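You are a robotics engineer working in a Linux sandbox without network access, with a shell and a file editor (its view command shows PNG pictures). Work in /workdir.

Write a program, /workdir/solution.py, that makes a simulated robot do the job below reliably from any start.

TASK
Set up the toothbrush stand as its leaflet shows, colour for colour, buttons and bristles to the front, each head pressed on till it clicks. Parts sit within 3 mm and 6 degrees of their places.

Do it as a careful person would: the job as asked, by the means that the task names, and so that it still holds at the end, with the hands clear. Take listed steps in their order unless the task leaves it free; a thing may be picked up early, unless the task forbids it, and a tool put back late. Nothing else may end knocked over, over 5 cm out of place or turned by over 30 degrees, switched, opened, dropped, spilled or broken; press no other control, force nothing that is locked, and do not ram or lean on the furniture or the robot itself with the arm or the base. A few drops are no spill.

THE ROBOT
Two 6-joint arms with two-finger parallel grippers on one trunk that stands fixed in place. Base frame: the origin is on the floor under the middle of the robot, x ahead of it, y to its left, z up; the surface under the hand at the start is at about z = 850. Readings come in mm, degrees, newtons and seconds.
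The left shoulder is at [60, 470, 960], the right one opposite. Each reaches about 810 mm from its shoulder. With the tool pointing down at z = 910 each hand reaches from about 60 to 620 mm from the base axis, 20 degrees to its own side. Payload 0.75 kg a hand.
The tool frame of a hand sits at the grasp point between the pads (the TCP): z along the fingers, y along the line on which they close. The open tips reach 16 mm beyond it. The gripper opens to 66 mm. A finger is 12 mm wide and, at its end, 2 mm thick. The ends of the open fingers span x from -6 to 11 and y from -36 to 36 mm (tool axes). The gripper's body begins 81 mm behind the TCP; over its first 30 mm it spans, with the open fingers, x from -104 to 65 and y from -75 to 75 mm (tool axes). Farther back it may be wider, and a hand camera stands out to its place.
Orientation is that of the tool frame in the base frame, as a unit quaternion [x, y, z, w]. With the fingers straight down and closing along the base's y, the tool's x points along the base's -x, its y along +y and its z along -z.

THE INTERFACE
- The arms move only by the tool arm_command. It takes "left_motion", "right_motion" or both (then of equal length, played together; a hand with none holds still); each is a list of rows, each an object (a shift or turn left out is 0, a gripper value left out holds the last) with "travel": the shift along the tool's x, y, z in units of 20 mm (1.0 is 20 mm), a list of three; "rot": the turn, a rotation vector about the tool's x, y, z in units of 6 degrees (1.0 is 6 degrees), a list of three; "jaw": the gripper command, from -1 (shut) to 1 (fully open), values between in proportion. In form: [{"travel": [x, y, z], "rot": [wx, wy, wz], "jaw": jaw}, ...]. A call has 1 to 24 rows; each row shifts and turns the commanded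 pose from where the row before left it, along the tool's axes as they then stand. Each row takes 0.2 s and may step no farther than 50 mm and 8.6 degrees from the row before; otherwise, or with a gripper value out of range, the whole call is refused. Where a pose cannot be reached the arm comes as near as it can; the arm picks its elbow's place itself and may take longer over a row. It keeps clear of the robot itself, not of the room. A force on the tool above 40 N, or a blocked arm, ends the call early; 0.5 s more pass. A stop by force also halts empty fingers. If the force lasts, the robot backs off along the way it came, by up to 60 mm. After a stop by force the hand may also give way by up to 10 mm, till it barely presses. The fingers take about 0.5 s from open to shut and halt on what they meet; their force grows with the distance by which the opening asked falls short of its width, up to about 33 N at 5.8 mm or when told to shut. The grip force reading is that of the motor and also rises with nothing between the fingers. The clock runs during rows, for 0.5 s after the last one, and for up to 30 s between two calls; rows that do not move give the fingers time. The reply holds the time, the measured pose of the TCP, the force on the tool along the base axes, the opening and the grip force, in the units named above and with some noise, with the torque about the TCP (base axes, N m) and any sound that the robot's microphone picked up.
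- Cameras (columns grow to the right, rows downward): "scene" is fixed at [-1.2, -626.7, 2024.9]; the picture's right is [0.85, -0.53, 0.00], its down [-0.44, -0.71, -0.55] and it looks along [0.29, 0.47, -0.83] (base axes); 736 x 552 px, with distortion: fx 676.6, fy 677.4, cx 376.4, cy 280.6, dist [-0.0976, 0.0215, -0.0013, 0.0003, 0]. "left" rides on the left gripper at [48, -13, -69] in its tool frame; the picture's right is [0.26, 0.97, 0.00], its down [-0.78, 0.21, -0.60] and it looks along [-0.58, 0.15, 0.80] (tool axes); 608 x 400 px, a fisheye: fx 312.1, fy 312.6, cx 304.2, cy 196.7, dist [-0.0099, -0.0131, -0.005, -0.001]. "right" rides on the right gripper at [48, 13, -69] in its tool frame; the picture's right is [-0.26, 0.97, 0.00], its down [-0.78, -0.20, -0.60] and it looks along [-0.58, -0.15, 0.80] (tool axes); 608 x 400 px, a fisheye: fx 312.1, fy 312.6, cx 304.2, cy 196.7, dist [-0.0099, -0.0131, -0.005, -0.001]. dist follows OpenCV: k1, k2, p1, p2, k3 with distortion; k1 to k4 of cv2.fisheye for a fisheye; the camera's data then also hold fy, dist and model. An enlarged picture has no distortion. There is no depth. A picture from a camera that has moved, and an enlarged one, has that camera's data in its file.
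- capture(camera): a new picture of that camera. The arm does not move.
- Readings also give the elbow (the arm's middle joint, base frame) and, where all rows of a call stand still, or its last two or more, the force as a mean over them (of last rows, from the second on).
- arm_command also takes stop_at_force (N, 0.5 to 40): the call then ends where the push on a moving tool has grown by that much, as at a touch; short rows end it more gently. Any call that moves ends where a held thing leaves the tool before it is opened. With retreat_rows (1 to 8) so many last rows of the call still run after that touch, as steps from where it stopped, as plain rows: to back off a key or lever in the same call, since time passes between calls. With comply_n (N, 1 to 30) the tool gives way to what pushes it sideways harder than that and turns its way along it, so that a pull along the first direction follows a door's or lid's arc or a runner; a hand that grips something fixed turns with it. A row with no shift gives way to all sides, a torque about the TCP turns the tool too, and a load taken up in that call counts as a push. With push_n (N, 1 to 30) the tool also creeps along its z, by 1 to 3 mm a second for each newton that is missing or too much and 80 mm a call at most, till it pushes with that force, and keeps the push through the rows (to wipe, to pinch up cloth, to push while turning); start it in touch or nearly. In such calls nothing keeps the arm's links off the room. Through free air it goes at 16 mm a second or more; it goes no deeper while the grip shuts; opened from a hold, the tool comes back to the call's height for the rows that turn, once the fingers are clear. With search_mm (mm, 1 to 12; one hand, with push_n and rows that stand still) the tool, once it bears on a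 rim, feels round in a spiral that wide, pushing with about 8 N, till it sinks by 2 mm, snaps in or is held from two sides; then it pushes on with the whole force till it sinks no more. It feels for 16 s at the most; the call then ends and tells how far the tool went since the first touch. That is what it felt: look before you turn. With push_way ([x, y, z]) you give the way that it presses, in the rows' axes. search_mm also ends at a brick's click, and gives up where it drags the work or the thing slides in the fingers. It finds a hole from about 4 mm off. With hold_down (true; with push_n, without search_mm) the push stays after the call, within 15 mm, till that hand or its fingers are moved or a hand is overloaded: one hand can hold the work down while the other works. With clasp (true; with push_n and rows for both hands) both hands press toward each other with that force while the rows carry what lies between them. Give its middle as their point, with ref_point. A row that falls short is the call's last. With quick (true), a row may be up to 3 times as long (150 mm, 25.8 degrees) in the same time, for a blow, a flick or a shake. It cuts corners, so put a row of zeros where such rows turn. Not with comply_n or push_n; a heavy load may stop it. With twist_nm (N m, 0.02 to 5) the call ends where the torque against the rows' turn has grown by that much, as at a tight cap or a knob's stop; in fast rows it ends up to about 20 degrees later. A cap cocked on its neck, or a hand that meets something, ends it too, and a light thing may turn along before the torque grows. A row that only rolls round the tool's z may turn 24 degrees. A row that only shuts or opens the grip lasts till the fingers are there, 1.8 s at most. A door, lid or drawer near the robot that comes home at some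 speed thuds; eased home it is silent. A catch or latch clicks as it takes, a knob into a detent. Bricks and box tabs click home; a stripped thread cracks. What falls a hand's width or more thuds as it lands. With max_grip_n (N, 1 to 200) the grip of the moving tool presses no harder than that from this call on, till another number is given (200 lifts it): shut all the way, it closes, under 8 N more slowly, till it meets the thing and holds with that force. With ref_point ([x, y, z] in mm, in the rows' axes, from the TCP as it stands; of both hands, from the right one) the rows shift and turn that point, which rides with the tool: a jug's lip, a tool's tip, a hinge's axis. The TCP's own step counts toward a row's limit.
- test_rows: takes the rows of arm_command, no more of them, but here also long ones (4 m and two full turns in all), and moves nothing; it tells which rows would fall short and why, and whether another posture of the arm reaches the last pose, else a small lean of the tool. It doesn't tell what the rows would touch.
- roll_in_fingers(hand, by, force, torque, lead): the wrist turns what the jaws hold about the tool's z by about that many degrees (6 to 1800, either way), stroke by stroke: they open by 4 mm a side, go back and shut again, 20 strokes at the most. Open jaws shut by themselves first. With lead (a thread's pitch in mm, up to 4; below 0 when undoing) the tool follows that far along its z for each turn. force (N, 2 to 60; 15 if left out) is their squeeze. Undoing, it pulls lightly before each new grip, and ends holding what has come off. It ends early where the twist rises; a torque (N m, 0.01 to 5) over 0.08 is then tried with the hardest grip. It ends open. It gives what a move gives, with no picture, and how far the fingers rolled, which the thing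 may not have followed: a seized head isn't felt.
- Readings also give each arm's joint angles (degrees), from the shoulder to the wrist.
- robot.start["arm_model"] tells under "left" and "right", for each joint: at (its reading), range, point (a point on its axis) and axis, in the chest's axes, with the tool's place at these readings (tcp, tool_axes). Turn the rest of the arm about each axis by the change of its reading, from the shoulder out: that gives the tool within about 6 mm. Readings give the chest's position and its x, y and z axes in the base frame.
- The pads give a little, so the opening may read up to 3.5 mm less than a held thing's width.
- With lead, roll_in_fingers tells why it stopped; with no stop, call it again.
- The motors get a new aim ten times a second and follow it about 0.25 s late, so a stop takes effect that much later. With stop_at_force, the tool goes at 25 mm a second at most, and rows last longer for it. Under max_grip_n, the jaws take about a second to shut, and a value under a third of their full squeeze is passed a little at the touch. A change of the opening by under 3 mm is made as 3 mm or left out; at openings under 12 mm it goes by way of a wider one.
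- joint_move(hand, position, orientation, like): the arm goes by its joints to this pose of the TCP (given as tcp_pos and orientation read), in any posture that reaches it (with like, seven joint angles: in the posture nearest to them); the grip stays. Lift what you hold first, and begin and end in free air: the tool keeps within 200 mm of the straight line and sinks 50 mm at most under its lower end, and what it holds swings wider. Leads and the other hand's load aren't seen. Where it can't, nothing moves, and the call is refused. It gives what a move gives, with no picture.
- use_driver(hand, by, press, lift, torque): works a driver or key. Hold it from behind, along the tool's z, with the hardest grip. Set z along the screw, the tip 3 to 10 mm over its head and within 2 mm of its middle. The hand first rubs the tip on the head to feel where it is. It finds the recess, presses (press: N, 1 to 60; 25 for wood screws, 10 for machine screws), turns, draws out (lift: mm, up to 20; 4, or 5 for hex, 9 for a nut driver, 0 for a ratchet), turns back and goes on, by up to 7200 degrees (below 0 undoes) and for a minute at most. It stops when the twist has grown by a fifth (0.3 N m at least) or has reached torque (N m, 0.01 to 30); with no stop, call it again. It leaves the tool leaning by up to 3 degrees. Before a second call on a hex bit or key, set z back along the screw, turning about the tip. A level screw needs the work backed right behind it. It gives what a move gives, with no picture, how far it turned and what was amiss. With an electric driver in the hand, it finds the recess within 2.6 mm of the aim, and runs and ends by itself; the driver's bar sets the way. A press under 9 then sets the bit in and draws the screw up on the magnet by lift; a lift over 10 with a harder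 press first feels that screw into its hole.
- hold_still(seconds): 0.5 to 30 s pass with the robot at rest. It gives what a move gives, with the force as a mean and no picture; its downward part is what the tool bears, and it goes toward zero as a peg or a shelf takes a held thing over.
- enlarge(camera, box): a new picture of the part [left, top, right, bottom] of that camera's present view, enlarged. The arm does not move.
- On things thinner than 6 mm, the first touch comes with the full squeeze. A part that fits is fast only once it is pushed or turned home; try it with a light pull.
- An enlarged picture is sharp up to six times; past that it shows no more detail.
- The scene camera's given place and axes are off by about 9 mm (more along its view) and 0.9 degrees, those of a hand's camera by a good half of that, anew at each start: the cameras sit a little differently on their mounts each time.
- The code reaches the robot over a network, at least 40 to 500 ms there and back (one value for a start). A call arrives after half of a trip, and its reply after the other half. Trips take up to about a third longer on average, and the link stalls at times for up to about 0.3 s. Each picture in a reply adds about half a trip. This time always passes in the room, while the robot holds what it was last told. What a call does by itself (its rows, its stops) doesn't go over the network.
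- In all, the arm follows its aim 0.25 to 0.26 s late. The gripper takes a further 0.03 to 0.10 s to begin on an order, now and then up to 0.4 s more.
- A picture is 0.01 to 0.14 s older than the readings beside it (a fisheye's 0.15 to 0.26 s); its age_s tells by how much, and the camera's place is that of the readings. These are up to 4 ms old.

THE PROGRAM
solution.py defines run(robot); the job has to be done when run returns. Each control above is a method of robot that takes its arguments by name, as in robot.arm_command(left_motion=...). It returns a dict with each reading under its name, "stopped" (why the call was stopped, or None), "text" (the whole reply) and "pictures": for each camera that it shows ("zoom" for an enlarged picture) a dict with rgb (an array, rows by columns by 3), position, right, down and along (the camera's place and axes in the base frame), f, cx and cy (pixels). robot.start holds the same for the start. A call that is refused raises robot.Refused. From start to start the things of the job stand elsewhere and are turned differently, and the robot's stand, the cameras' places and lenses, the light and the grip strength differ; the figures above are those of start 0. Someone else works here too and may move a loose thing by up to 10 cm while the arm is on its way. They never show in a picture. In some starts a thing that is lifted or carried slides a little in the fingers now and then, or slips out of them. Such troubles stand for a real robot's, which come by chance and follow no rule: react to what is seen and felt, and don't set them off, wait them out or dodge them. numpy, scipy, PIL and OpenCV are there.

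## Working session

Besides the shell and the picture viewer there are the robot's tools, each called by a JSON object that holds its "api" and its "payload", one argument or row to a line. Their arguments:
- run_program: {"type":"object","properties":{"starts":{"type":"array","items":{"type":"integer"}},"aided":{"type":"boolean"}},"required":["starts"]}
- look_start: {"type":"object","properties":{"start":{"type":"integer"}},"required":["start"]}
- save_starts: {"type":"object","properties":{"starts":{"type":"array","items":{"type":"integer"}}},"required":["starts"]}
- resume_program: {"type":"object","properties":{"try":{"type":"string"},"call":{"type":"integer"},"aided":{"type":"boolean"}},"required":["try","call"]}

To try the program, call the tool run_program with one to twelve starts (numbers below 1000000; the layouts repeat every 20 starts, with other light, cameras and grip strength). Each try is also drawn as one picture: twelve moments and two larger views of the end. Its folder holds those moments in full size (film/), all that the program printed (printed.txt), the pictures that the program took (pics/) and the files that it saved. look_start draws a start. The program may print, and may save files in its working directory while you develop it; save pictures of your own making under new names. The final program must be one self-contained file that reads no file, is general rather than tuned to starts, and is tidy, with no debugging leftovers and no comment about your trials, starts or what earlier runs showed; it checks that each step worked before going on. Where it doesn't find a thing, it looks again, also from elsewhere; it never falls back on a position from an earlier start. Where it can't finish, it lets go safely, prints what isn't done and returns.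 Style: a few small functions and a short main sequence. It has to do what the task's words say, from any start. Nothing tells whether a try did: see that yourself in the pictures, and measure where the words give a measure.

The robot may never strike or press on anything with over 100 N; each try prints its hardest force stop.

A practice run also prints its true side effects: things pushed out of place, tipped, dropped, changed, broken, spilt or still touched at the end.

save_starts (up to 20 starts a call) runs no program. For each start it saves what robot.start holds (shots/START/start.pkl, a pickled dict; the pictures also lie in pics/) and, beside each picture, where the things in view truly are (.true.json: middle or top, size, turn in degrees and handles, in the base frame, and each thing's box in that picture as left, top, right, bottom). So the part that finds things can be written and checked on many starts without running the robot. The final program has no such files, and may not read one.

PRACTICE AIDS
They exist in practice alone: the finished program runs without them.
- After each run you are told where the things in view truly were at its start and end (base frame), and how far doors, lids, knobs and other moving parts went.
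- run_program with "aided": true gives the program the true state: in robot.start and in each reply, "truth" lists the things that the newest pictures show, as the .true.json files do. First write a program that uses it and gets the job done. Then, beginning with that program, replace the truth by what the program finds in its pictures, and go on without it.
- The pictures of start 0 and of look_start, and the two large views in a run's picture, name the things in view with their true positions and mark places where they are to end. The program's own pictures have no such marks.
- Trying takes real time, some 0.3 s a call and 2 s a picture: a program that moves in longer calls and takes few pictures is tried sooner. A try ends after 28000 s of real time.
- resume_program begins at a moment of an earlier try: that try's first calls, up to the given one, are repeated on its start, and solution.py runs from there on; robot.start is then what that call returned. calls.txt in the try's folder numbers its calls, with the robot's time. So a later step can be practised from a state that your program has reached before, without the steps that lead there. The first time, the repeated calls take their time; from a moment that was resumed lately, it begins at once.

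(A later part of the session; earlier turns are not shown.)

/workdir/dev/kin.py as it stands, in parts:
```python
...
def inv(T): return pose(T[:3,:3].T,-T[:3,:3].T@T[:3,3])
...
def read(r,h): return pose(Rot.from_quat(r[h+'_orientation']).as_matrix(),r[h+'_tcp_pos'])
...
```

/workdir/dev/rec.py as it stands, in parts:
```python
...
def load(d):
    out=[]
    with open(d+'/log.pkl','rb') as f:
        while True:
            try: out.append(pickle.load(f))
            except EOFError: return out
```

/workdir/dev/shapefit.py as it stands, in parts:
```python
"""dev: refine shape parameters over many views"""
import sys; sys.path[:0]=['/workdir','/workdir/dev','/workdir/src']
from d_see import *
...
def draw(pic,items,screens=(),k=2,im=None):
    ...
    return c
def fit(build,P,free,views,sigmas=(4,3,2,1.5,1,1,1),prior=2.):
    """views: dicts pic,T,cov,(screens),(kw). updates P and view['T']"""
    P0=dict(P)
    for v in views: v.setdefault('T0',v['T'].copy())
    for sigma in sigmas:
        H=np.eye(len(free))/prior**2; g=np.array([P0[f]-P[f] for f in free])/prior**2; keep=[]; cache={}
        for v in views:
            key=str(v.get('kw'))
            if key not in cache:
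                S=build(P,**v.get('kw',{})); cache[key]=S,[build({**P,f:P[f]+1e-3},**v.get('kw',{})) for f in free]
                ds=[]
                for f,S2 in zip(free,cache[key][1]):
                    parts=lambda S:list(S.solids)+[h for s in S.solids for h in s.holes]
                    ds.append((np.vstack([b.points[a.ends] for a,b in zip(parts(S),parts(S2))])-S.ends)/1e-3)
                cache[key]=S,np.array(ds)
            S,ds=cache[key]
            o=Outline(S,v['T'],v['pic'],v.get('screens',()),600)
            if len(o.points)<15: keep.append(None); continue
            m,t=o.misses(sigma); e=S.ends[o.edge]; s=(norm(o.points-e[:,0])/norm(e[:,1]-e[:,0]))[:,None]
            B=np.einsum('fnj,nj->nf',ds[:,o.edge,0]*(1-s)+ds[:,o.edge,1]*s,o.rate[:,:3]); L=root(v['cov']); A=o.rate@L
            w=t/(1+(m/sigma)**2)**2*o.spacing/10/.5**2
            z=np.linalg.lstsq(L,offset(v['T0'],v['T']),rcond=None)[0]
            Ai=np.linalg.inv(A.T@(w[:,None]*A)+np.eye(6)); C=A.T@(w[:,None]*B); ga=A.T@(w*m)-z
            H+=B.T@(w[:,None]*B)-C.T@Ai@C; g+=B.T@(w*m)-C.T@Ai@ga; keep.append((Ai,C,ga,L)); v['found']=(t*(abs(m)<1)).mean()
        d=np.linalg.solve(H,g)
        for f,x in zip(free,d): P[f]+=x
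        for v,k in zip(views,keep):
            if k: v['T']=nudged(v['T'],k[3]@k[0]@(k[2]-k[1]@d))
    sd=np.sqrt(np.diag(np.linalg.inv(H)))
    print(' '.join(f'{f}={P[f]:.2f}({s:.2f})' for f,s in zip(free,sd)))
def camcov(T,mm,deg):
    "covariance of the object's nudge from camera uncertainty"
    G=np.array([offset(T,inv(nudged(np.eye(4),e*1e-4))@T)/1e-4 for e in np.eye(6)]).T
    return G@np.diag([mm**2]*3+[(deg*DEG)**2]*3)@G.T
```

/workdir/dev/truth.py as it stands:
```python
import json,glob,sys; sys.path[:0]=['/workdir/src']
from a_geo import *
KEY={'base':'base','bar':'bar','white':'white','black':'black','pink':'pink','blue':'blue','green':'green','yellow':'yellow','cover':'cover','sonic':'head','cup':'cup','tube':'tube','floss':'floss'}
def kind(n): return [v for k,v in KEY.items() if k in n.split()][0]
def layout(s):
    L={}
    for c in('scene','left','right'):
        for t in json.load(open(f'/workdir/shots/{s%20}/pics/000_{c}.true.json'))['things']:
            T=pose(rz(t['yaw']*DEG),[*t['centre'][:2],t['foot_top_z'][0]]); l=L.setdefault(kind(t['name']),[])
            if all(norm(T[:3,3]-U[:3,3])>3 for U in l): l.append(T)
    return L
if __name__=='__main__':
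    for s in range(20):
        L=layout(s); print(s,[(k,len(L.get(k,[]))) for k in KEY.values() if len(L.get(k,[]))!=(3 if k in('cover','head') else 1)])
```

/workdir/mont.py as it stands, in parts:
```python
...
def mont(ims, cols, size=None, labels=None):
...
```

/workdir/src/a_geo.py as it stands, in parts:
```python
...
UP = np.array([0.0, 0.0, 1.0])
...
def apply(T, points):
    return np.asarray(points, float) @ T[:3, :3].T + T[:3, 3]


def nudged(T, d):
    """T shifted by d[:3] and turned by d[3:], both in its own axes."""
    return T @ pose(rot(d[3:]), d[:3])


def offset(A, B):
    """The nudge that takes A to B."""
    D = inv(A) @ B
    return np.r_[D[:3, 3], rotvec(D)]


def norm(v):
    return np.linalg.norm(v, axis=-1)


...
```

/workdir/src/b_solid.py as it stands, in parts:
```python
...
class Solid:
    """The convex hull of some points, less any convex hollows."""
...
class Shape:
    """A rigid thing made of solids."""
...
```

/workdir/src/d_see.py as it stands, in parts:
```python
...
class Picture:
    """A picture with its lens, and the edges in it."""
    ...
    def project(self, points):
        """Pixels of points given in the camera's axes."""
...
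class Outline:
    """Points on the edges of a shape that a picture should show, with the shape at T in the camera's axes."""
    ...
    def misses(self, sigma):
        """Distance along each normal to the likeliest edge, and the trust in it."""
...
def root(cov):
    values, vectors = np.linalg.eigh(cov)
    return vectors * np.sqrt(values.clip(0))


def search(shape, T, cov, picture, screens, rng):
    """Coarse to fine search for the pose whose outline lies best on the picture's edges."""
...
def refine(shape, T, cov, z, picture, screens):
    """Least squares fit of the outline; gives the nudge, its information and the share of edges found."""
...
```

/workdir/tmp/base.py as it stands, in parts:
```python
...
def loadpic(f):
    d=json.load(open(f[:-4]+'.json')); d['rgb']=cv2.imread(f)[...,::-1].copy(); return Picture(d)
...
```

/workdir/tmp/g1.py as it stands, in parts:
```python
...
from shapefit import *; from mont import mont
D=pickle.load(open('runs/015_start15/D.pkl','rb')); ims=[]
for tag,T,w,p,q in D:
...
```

View /workdir/tmp/m1.png

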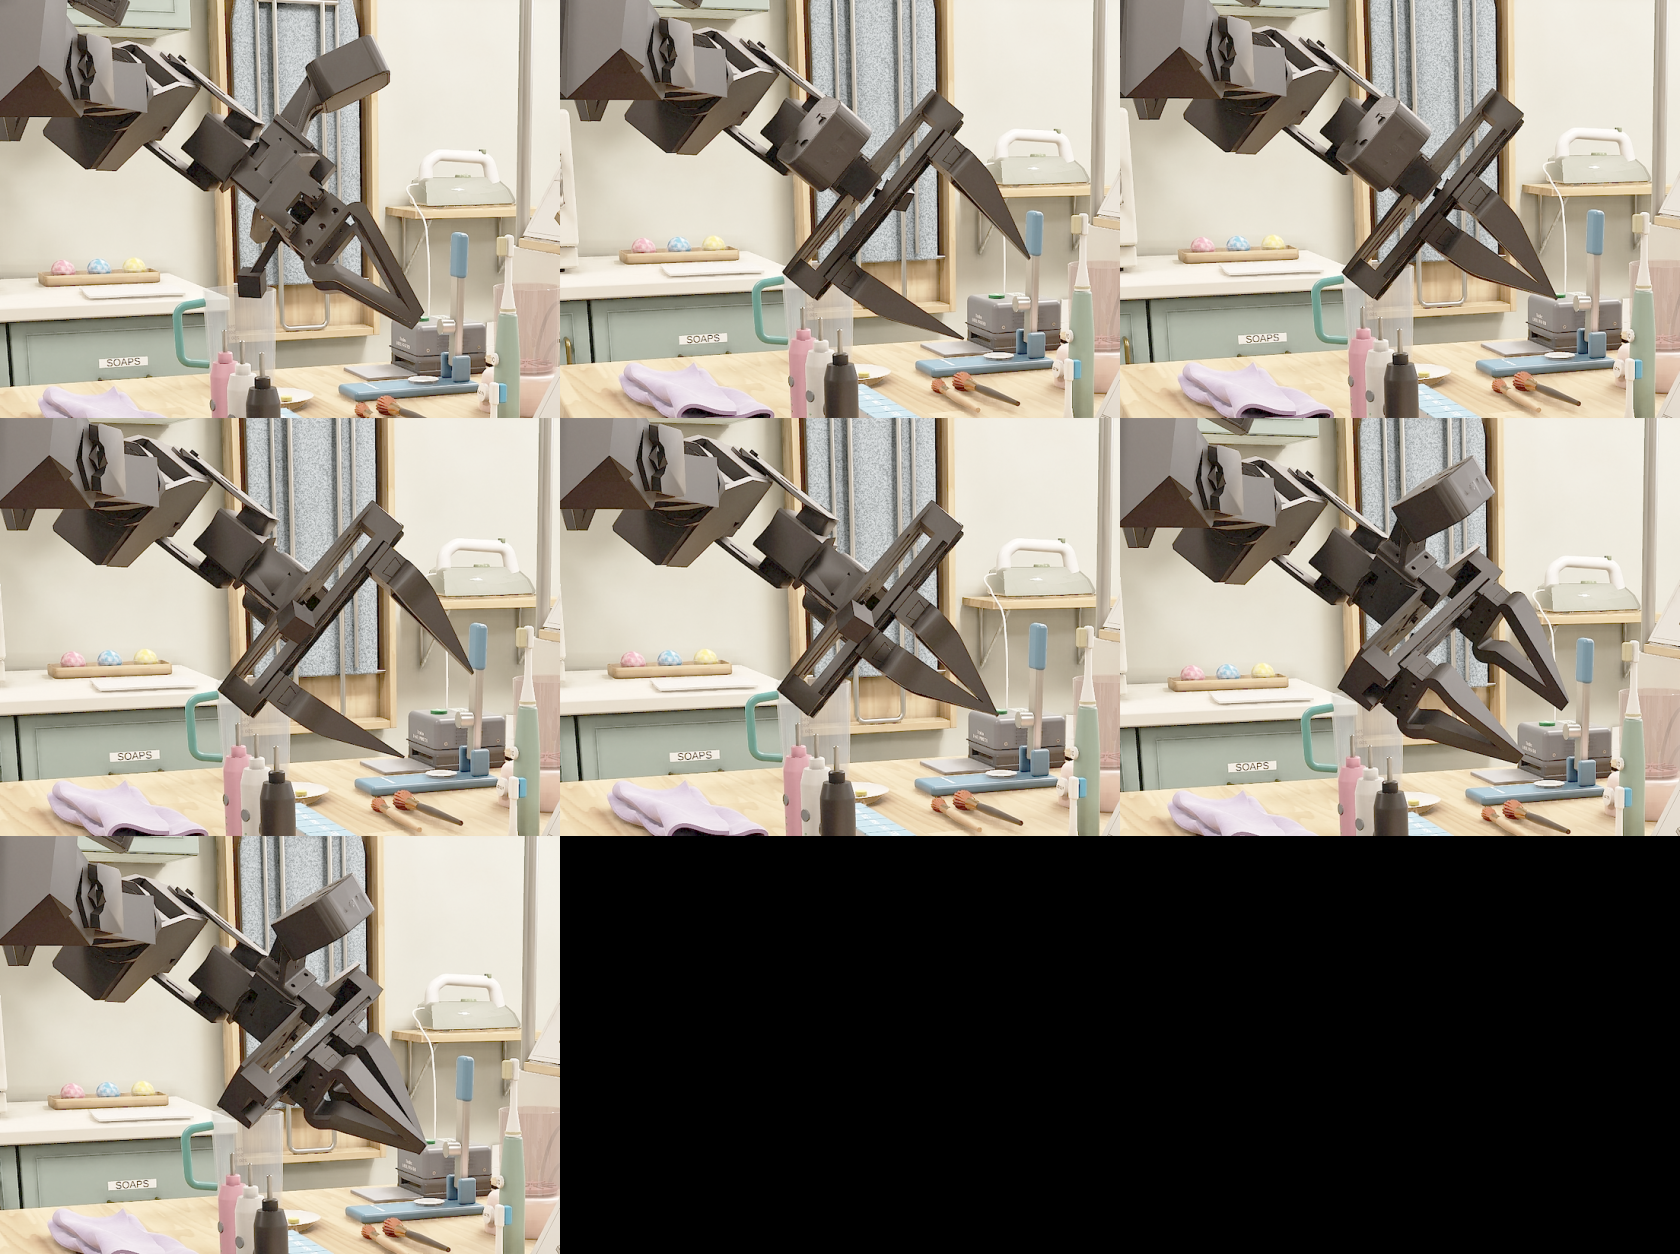

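```bash
cd /workdir; cat > tmp/g2.py <<'E'
import sys,pickle; sys.path[:0]=['/workdir/dev']
from shapefit import *; from mont import mont
D=pickle.load(open('runs/015_start15/D.pkl','rb'))
def rect(i,ax,zr,ar,k,d=(0,0,0)):
    tag,T,w,p,q=D[i]; pic=Picture(p)
    A,Z=np.meshgrid(np.arange(ar[0],ar[1],1/k),np.arange(zr[0],zr[1],1/k),indexing='ij'); c,s=np.cos(d[2]*DEG),np.sin(d[2]*DEG)
    G=np.zeros(A.shape+(3,)); G[...,ax]=c*A+s*Z+d[0]; G[...,2]=c*Z-s*A+d[1]
    u=pic.project(apply(inv(pic.place)@T,G)).astype(np.float32)
    im=cv2.remap((255*(p['rgb'][...,::-1]/255)**.45).astype(np.uint8),u,None,cv2.INTER_LINEAR); o=im.copy()
    for a in range(ar[0],ar[1],10): y=int((a-ar[0])*k); cv2.line(o,(0,y),(im.shape[1],y),(0,0,255) if a==0 else (255,255,0),1)
    for z in range(zr[0],zr[1],10): x=int((z-zr[0])*k); cv2.line(o,(x,0),(x,im.shape[0]),(0,0,255) if z==0 else (255,255,0),1)
    im=cv2.addWeighted(im,.65,o,.35,0)
    for a in range(ar[0],ar[1],20): cv2.putText(im,str(a),(0,int((a-ar[0])*k)+4),0,.4,(0,0,200),1)
    for z in range(zr[0],zr[1],20): cv2.putText(im,str(z),(int((z-zr[0])*k)-8,im.shape[0]-3),0,.4,(0,0,200),1)
    return im
if __name__=='__main__':
    cv2.imwrite('tmp/m1.png',mont([rect(0,0,(-240,30),(-120,80),3),rect(4,1,(-240,30),(-100,100),3),rect(1,0,(-100,30),(-40,40),6.2),rect(5,1,(-100,30),(-40,40),6.2)],2))
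E
python3 tmp/g2.py
```

```text
(no output)
```

View /workdir/tmp/m1.png

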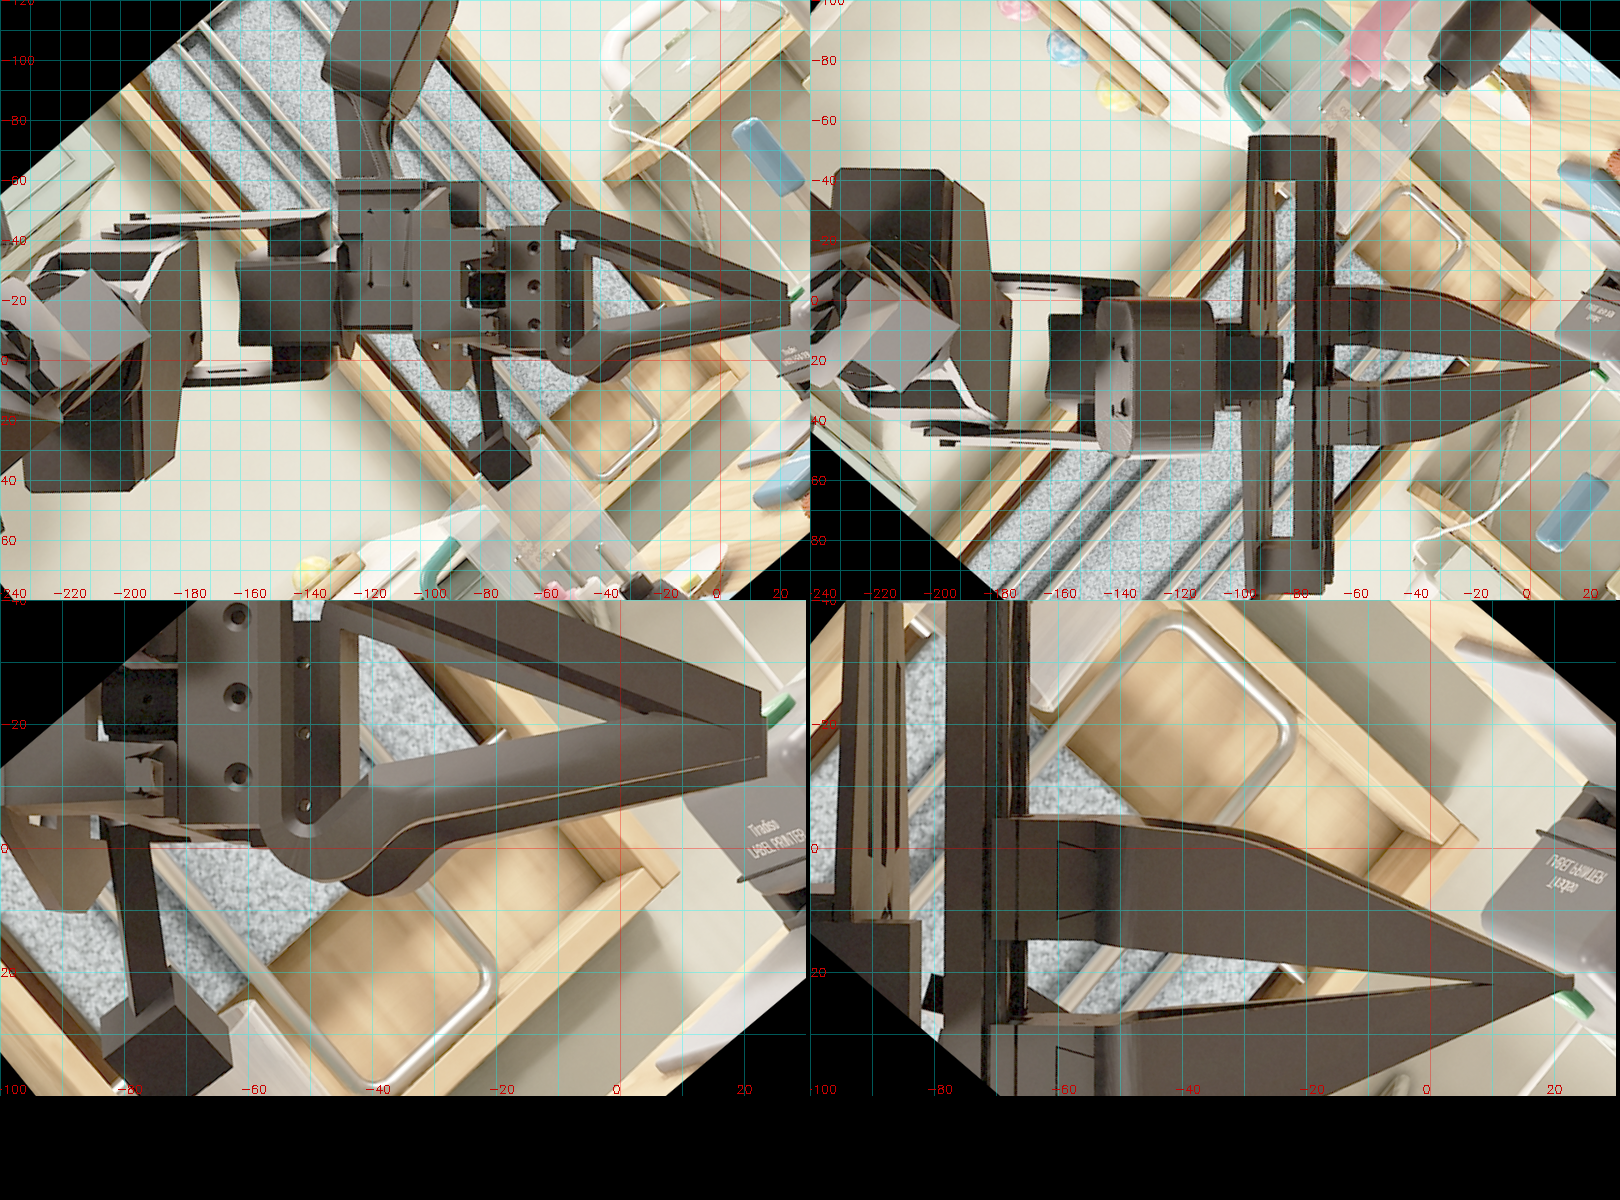

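```bash
cd /workdir
cat > tmp/f1.py <<'E'
import sys,pickle; sys.path[:0]=['/workdir/dev']
from shapefit import *; from mont import mont
import kin
MOUNT={(10,'left'):[1.1,-.8,-4.7,-.53,.16,0],(10,'right'):[-4.5,1.4,5.8,-.35,.2,.4],(19,'left'):[5.7,-5,4.3,.33,-.26,-.1],(19,'right'):[-1.3,1.3,-3.5,-.33,.1,.2],(4,'left'):[3.7,4.8,-2.8,-.38,-.08,-.07],(4,'right'):[1.7,.85,-1.2,.32,.15,-.05]}
P=dict(z=16,a0=-3,a1=9,i0=-.5,o0=1.5,b0=-24,b1=18,i1=4.5,o1=24,i2=4.5,o2=24,i3=-.5,o3=1.5)
def finger(P,w,s):
    g=P; pts=np.array([[g['a0'],g['i0'],g['z']],[g['a1'],g['i3'],g['z']],[g['a0'],g['o0'],g['z']],[g['a1'],g['o3'],g['z']],[g['b0'],g['i1'],-30],[g['b1'],g['i2'],-30],[g['b0'],g['o1'],-30],[g['b1'],g['o2'],-30]],float)
    pts[:,1]=s*(pts[:,1]+w/2); return pts
def views():
    V=[]
    for s in(10,19,4):
        for a,q,r,p in pickle.load(open(f'runs/009_start{s}/D.pkl','rb')):
            if 'jaw' in a:
                h=a.split('_')[0]; pic=Picture(p); M=inv(kin.read(r,h))@pic.place
                V.append(dict(key=(s,h),zoom='zoom' in a,pic=pic,M=M,w=r[h+'_gripper_width']))
    for v in V:
        if not v['zoom']: M=v['M']
        v['Z']=inv(M)@v['M']; v['M']=M
    return V
if __name__=='__main__':
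    ims=[]
    for v in views():
        if v['zoom'] and v['key'] in((10,'left'),(19,'right')):
            T=inv(nudged(v['M'],np.array(MOUNT[v['key']])*[1,1,1,DEG,DEG,DEG])@v['Z']); im=(255*(v['pic'].rgb[...,::-1]/255)**.45).astype(np.uint8)
            for s in(1,-1):
                u=v['pic'].project(apply(T,finger(P,v['w'],s))).round().astype(int)
                for a,b in((0,1),(2,3),(0,2),(1,3),(0,4),(1,5),(2,6),(3,7)): cv2.line(im,tuple(map(int,u[a])),tuple(map(int,u[b])),(0,255,0),1)
            ims.append(im); print(v['key'],v['w'],v['pic'].focal)
    cv2.imwrite('tmp/m1.png',mont(ims,2))
E
python3 tmp/f1.py
```

```text
(10, 'left') 46.0 [705.1 705.1]
(10, 'left') 23.0 [705.1 705.1]
(10, 'left') 0.0 [705.1 705.1]
(19, 'right') 46.0 [705.1 705.1]
(19, 'right') 22.9 [705.1 705.1]
(19, 'right') 0.0 [705.1 705.1]
```

View /workdir/tmp/m1.png

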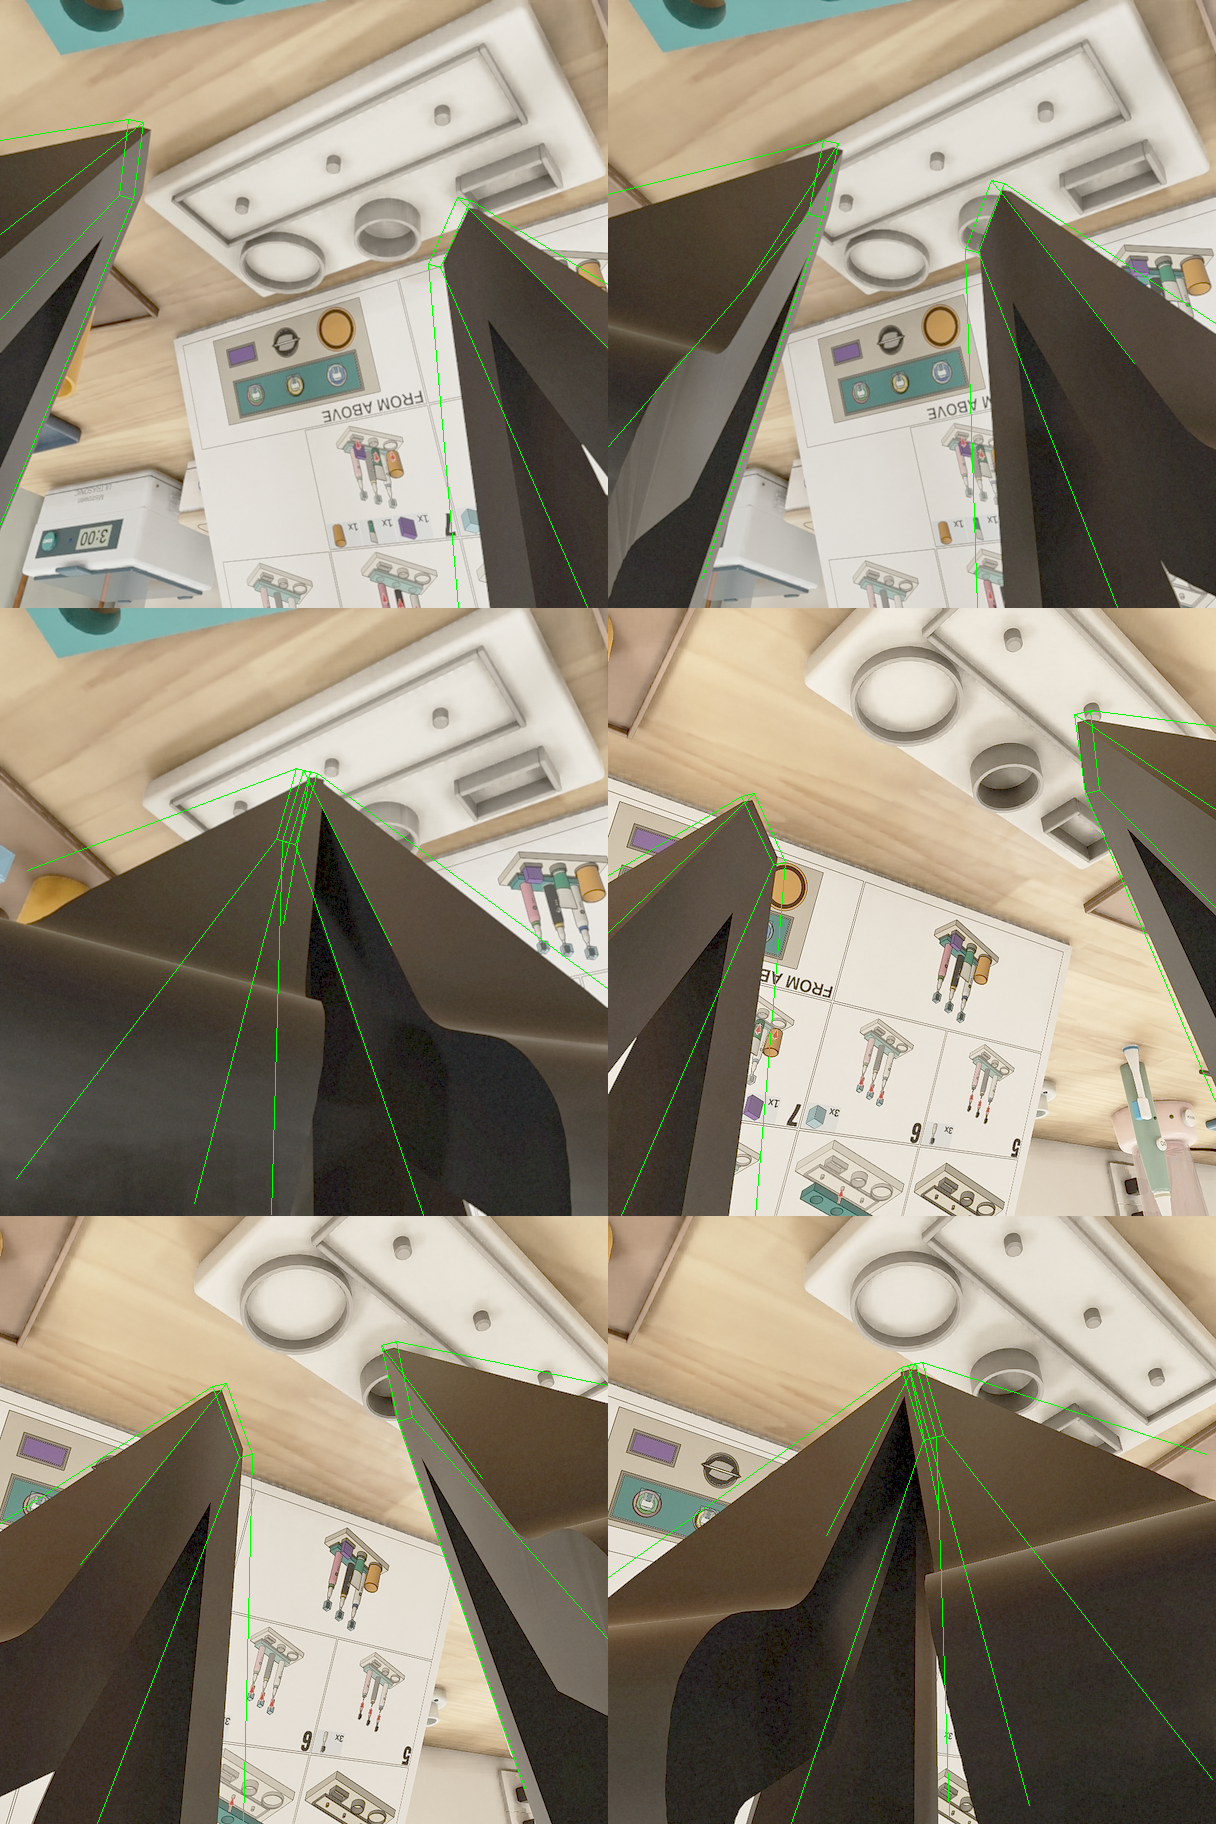

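```bash
cd /workdir; python3 - <<'E'
import re
s=open('dev/shapefit.py').read()
a=s.index('def fit('); b=s.index('def camcov')
s=s[:a]+'''def fit(build,P,free,views,sigmas=(4,3,2,1.5,1,1,1),prior=2.,quiet=False):
    """views: dicts pic,T,cov,(screens),(kw),(group). updates P and view['T']"""
    P0=dict(P); parts=lambda S:list(S.solids)+[h for s in S.solids for h in s.holes]
    for v in views: v.setdefault('T0',v['T'].copy())
    for sigma in sigmas:
        H=np.eye(len(free))/prior**2; g=np.array([P0[f]-P[f] for f in free])/prior**2; G={}; cache={}
        for n,v in enumerate(views):
            key=str(v.get('kw'))
            if key not in cache:
                S=build(P,**v.get('kw',{})); ds=[]
                for f in free:
                    S2=build({**P,f:P[f]+1e-3},**v.get('kw',{}))
                    ds.append((np.vstack([b.points[a.ends] for a,b in zip(parts(S),parts(S2))])-S.ends)/1e-3)
                cache[key]=S,np.array(ds)
            S,ds=cache[key]; v['S']=S; v['found']=0
            o=Outline(S,v['T'],v['pic'],v.get('screens',()),600)
            if len(o.points)<15: continue
            m,t=o.misses(sigma*v.get('px',1)); e=S.ends[o.edge]; s=(norm(o.points-e[:,0])/norm(e[:,1]-e[:,0]))[:,None]
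            if 'mask' in v: t=t*v['mask'](o)
            B=np.einsum('fnj,nj->nf',ds[:,o.edge,0]*(1-s)+ds[:,o.edge,1]*s,o.rate[:,:3]); L=root(v['cov']); A=o.rate@L
            w=t/(1+(m/sigma/v.get('px',1))**2)**2*o.spacing/10/.5**2
            z=np.linalg.lstsq(L,offset(v['T0'],v['T']),rcond=None)[0]
            k=G.setdefault(v.get('group',n),[np.eye(6),0,-z,L,[]]); k[0]=k[0]+A.T@(w[:,None]*A); k[1]=k[1]+A.T@(w[:,None]*B); k[2]=k[2]+A.T@(w*m); k[4].append(v)
            H+=B.T@(w[:,None]*B); g+=B.T@(w*m); v['found']=(t*(abs(m)<1)).mean()
        for A,C,ga,L,_ in G.values(): H-=C.T@np.linalg.solve(A,C); g-=C.T@np.linalg.solve(A,ga)
        d=np.linalg.solve(H,g)
        for f,x in zip(free,d): P[f]+=x
        for A,C,ga,L,vs in G.values():
            for v in vs: v['T']=nudged(v['T'],L@np.linalg.solve(A,ga-C@d))
    sd=np.sqrt(np.diag(np.linalg.inv(H)))
    if not quiet: print(' '.join(f'{f}={P[f]:.2f}'+(f'({s:.1f})' if s>.15 else '') for f,s in zip(free,sd)),'| found',np.array([v['found'] for v in views]))
'''+s[b:]
open('dev/shapefit.py','w').write(s)
E
cat > tmp/f2.py <<'E'
import sys; sys.path[:0]=['/workdir/tmp']
from f1 import *
P.update(z=15.5,a1=8.5,i0=0,i3=0,o0=1,o3=1,b1=15,o2=23,o1=23)
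def build(P,w): return Shape(*[Solid(finger(P,w,s),creases=False) for s in(1,-1)])
V=[v for v in views() if v['w']>10]
for v in V:
    v['Mt']=nudged(v['M'],np.array(MOUNT[v['key']])*[1,1,1,DEG,DEG,DEG]); v['T']=inv(v['Mt']@v['Z']); v['group']=v['key']; v['kw']=dict(w=round(v['w'],1))
    v['cov']=camcov(inv(v['Mt']),.8,.15); v['px']=2 if v['zoom'] else 1; v['mask']=lambda o:o.points[:,2]>-22
fit(build,P,['z','a0','a1','i0','o3','b0','b1','i1','o2','i3'],V,sigmas=(6,5,4,3,2,1.5,1,1,.7,.7))
for v in V[::5]: print(v['key'],offset(v['M'],inv(v['Z']@v['T']))/[1,1,1,DEG,DEG,DEG],MOUNT[v['key']])
ims=[draw(v['pic'],[(v['S'],v['T'])],k=1,im=(255*(v['pic'].rgb[...,::-1]/255)**.45).astype(np.uint8)) for v in V if v['key'] in((10,'left'),(19,'right'))]
cv2.imwrite('tmp/m1.png',mont([ims[i] for i in(0,2,4,5,7,9)],3))
E
python3 tmp/f2.py
```

```text
z=16.56(0.2) a0=-2.64 a1=7.21 i0=-0.12 o3=1.62 b0=-19.39 b1=16.15 i1=4.56 o2=22.49(0.2) i3=-0.01 | found [0.25 0.3  0.16 0.18 0.26 0.52 0.42 0.98 0.42 0.83 0.39 0.55 0.9  0.48 0.95 0.53 0.53 0.8  0.41 0.71 0.31 0.46 0.79 0.5  0.51 0.24 0.23 0.14 0.18 0.17]
(10, 'left') [  1.72   4.79 -13.72   0.98  -0.04   0.61] [1.1, -0.8, -4.7, -0.53, 0.16, 0]
(10, 'right') [-4.28  2.43  6.18 -0.19 -0.23  0.63] [-4.5, 1.4, 5.8, -0.35, 0.2, 0.4]
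(19, 'left') [ 4.86 -3.87  5.91  0.56  0.01 -0.65] [5.7, -5, 4.3, 0.33, -0.26, -0.1]
(19, 'right') [ 0.14  2.48 -2.59  0.23 -0.28 -0.15] [-1.3, 1.3, -3.5, -0.33, 0.1, 0.2]
(4, 'left') [ 3.77  5.67 -2.59 -0.3   0.18  0.16] [3.7, 4.8, -2.8, -0.38, -0.08, -0.07]
(4, 'right') [ 0.72  2.03 -1.92  0.44  0.39 -0.71] [1.7, 0.85, -1.2, 0.32, 0.15, -0.05]
```

View /workdir/tmp/m1.png

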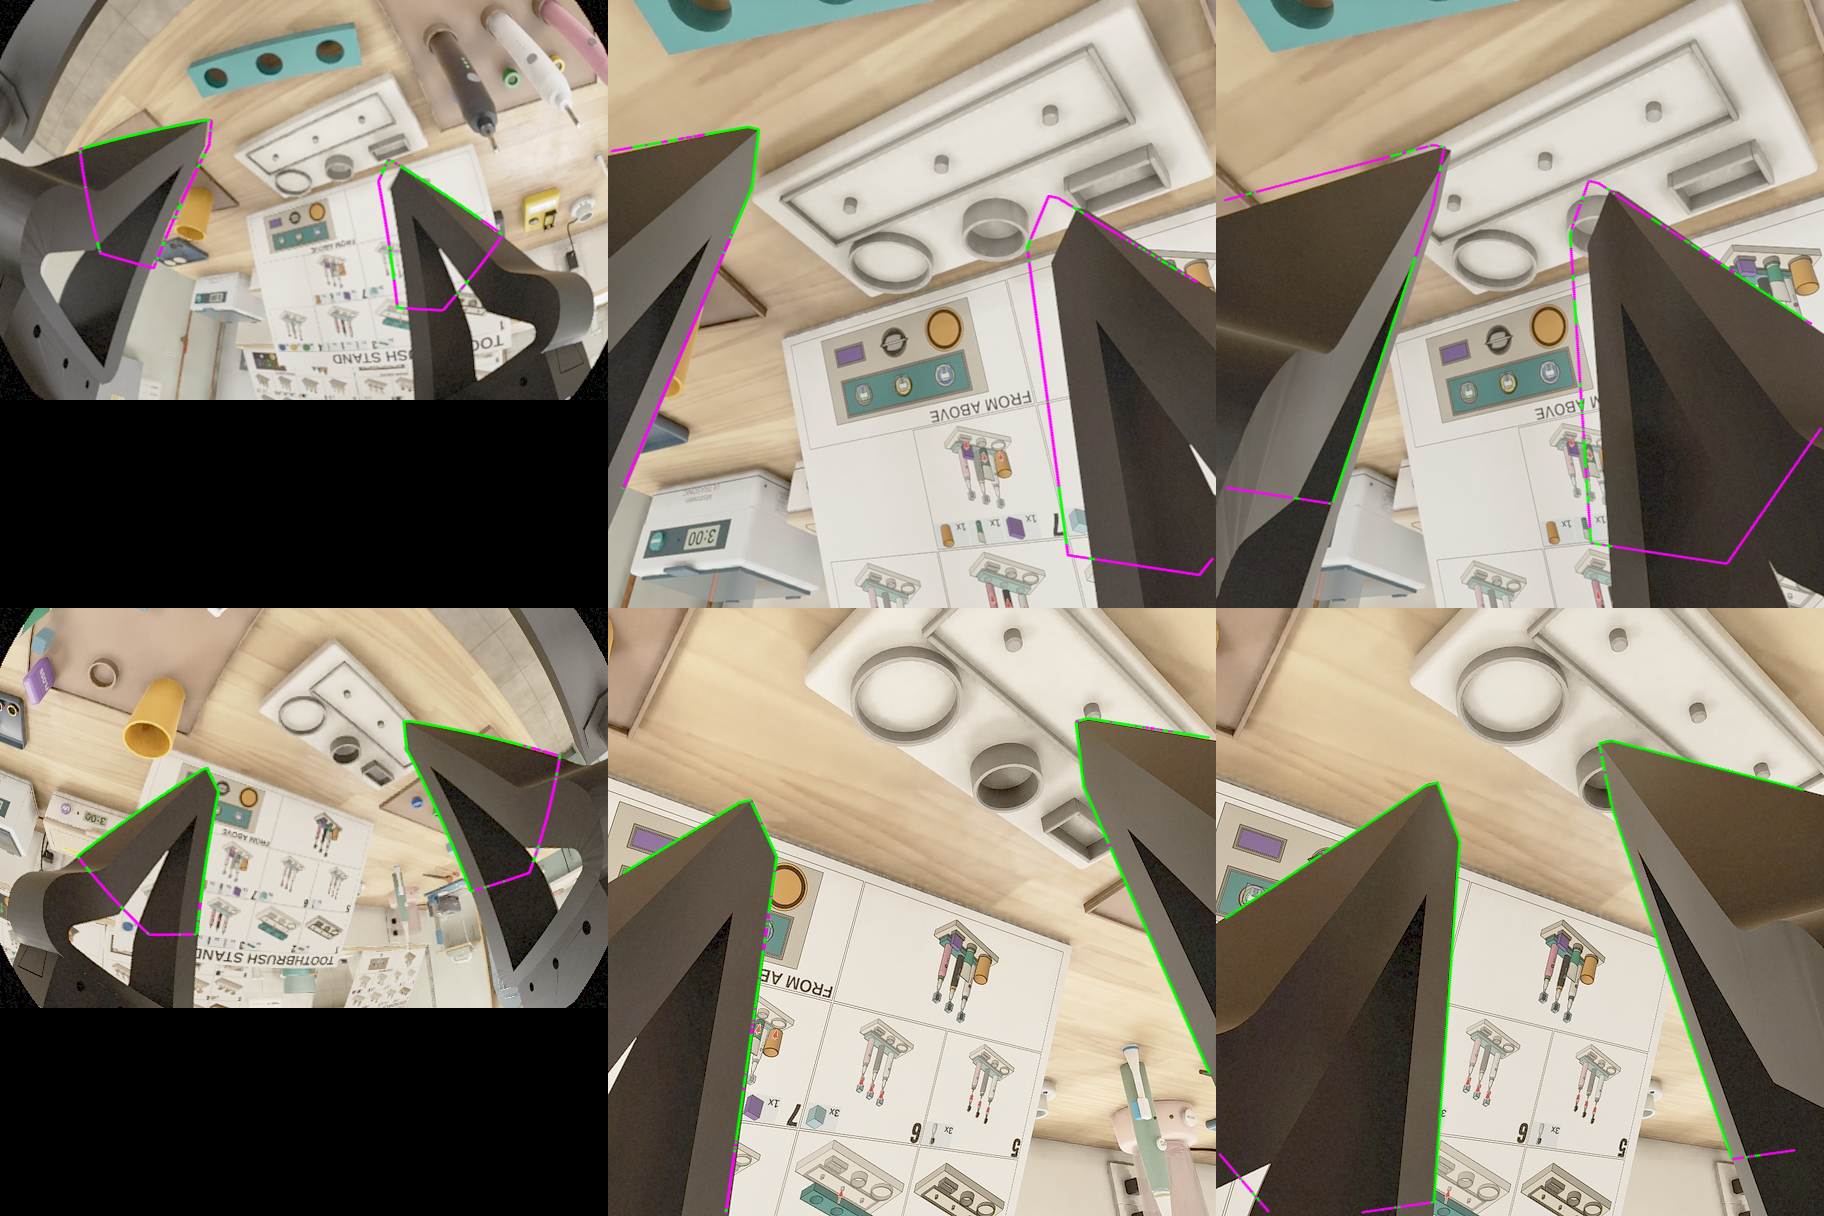

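```bash
cd /workdir; cat > tmp/p1.py <<'E'
import sys,pickle,glob; sys.path[:0]=['/workdir/tmp','/workdir/dev']
from base import *
from truth import layout
P.update(z0=1.8,F=4.3,px=65,py=27.9,pr=3.95,ph=7.3,fx=96.05,fy=23.1,ft=2.75,fh=4.3,cx=-78,cy=-28.9,cr=25,ct=3,ch=7.7,ty=-30,tr=16.6,tt=3.2,th=15.5,lx=75,ly=-30,la=22.1,lb=10.1,lt=2.65,lh=11.4)
S=build(P); rng=np.random.default_rng(0); L=layout(15); B=L['base'][0]
Z=lambda n:loadpic(f'runs/006_start15/pics/{n:03d}_zoom.png')
pic=Z(1); T=inv(pic.place)@B; cov=camcov(T,8,.7); z=search(S,T,cov,pic,(),rng); z=refine(S,T,cov,z,pic,())[0]; FIX=B@inv(nudged(T,root(cov)@z))@inv(pic.place)
def rect(n,T,zr,ar,k,step=5,d=(0,0)):
    pic=Z(n); C=FIX@pic.place; v=T[:3,3]-C[:3,3]; e=np.cross(v,UP); e/=norm(e)
    Zz,A=np.meshgrid(np.arange(zr[1],zr[0],-1/k),np.arange(-ar,ar,1/k),indexing='ij')
    u=pic.project(apply(inv(C),T[:3,3]+(A[...,None]+d[0])*e+(Zz[...,None]+d[1])*UP)).astype(np.float32)
    im=cv2.remap((255*(pic.rgb[...,::-1]/255)**.7).astype(np.uint8),u,None,cv2.INTER_CUBIC); o=im.copy()
    for a in range(-ar,ar,step): x=int((a+ar)*k); cv2.line(o,(x,0),(x,im.shape[0]),(0,0,255) if a==0 else (255,255,0),1)
    for z in range(zr[0],zr[1],step):
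        y=int((zr[1]-z)*k); cv2.line(o,(0,y),(im.shape[1],y),(255,255,0),1)
        if z%10==0: cv2.putText(im,str(z),(0,y+4),0,.45,(0,0,200),1)
    return cv2.addWeighted(im,.75,o,.25,0)
if __name__=='__main__':
    ims=[rect(3,L['white'][0],(-10,180),25,5),rect(9,L['black'][0],(90,170),20,11),rect(16,L['head'][0],(-5,85),15,10),rect(17,L['head'][1],(-5,85),15,10),rect(14,L['tube'][0],(-10,135),30,6.5)]
    H=max(i.shape[0] for i in ims); cv2.imwrite('tmp/m1.png',np.hstack([np.pad(i,((0,H-i.shape[0]),(0,4),(0,0))) for i in ims]))
E
python3 tmp/p1.py
```

```text
(no output)
```

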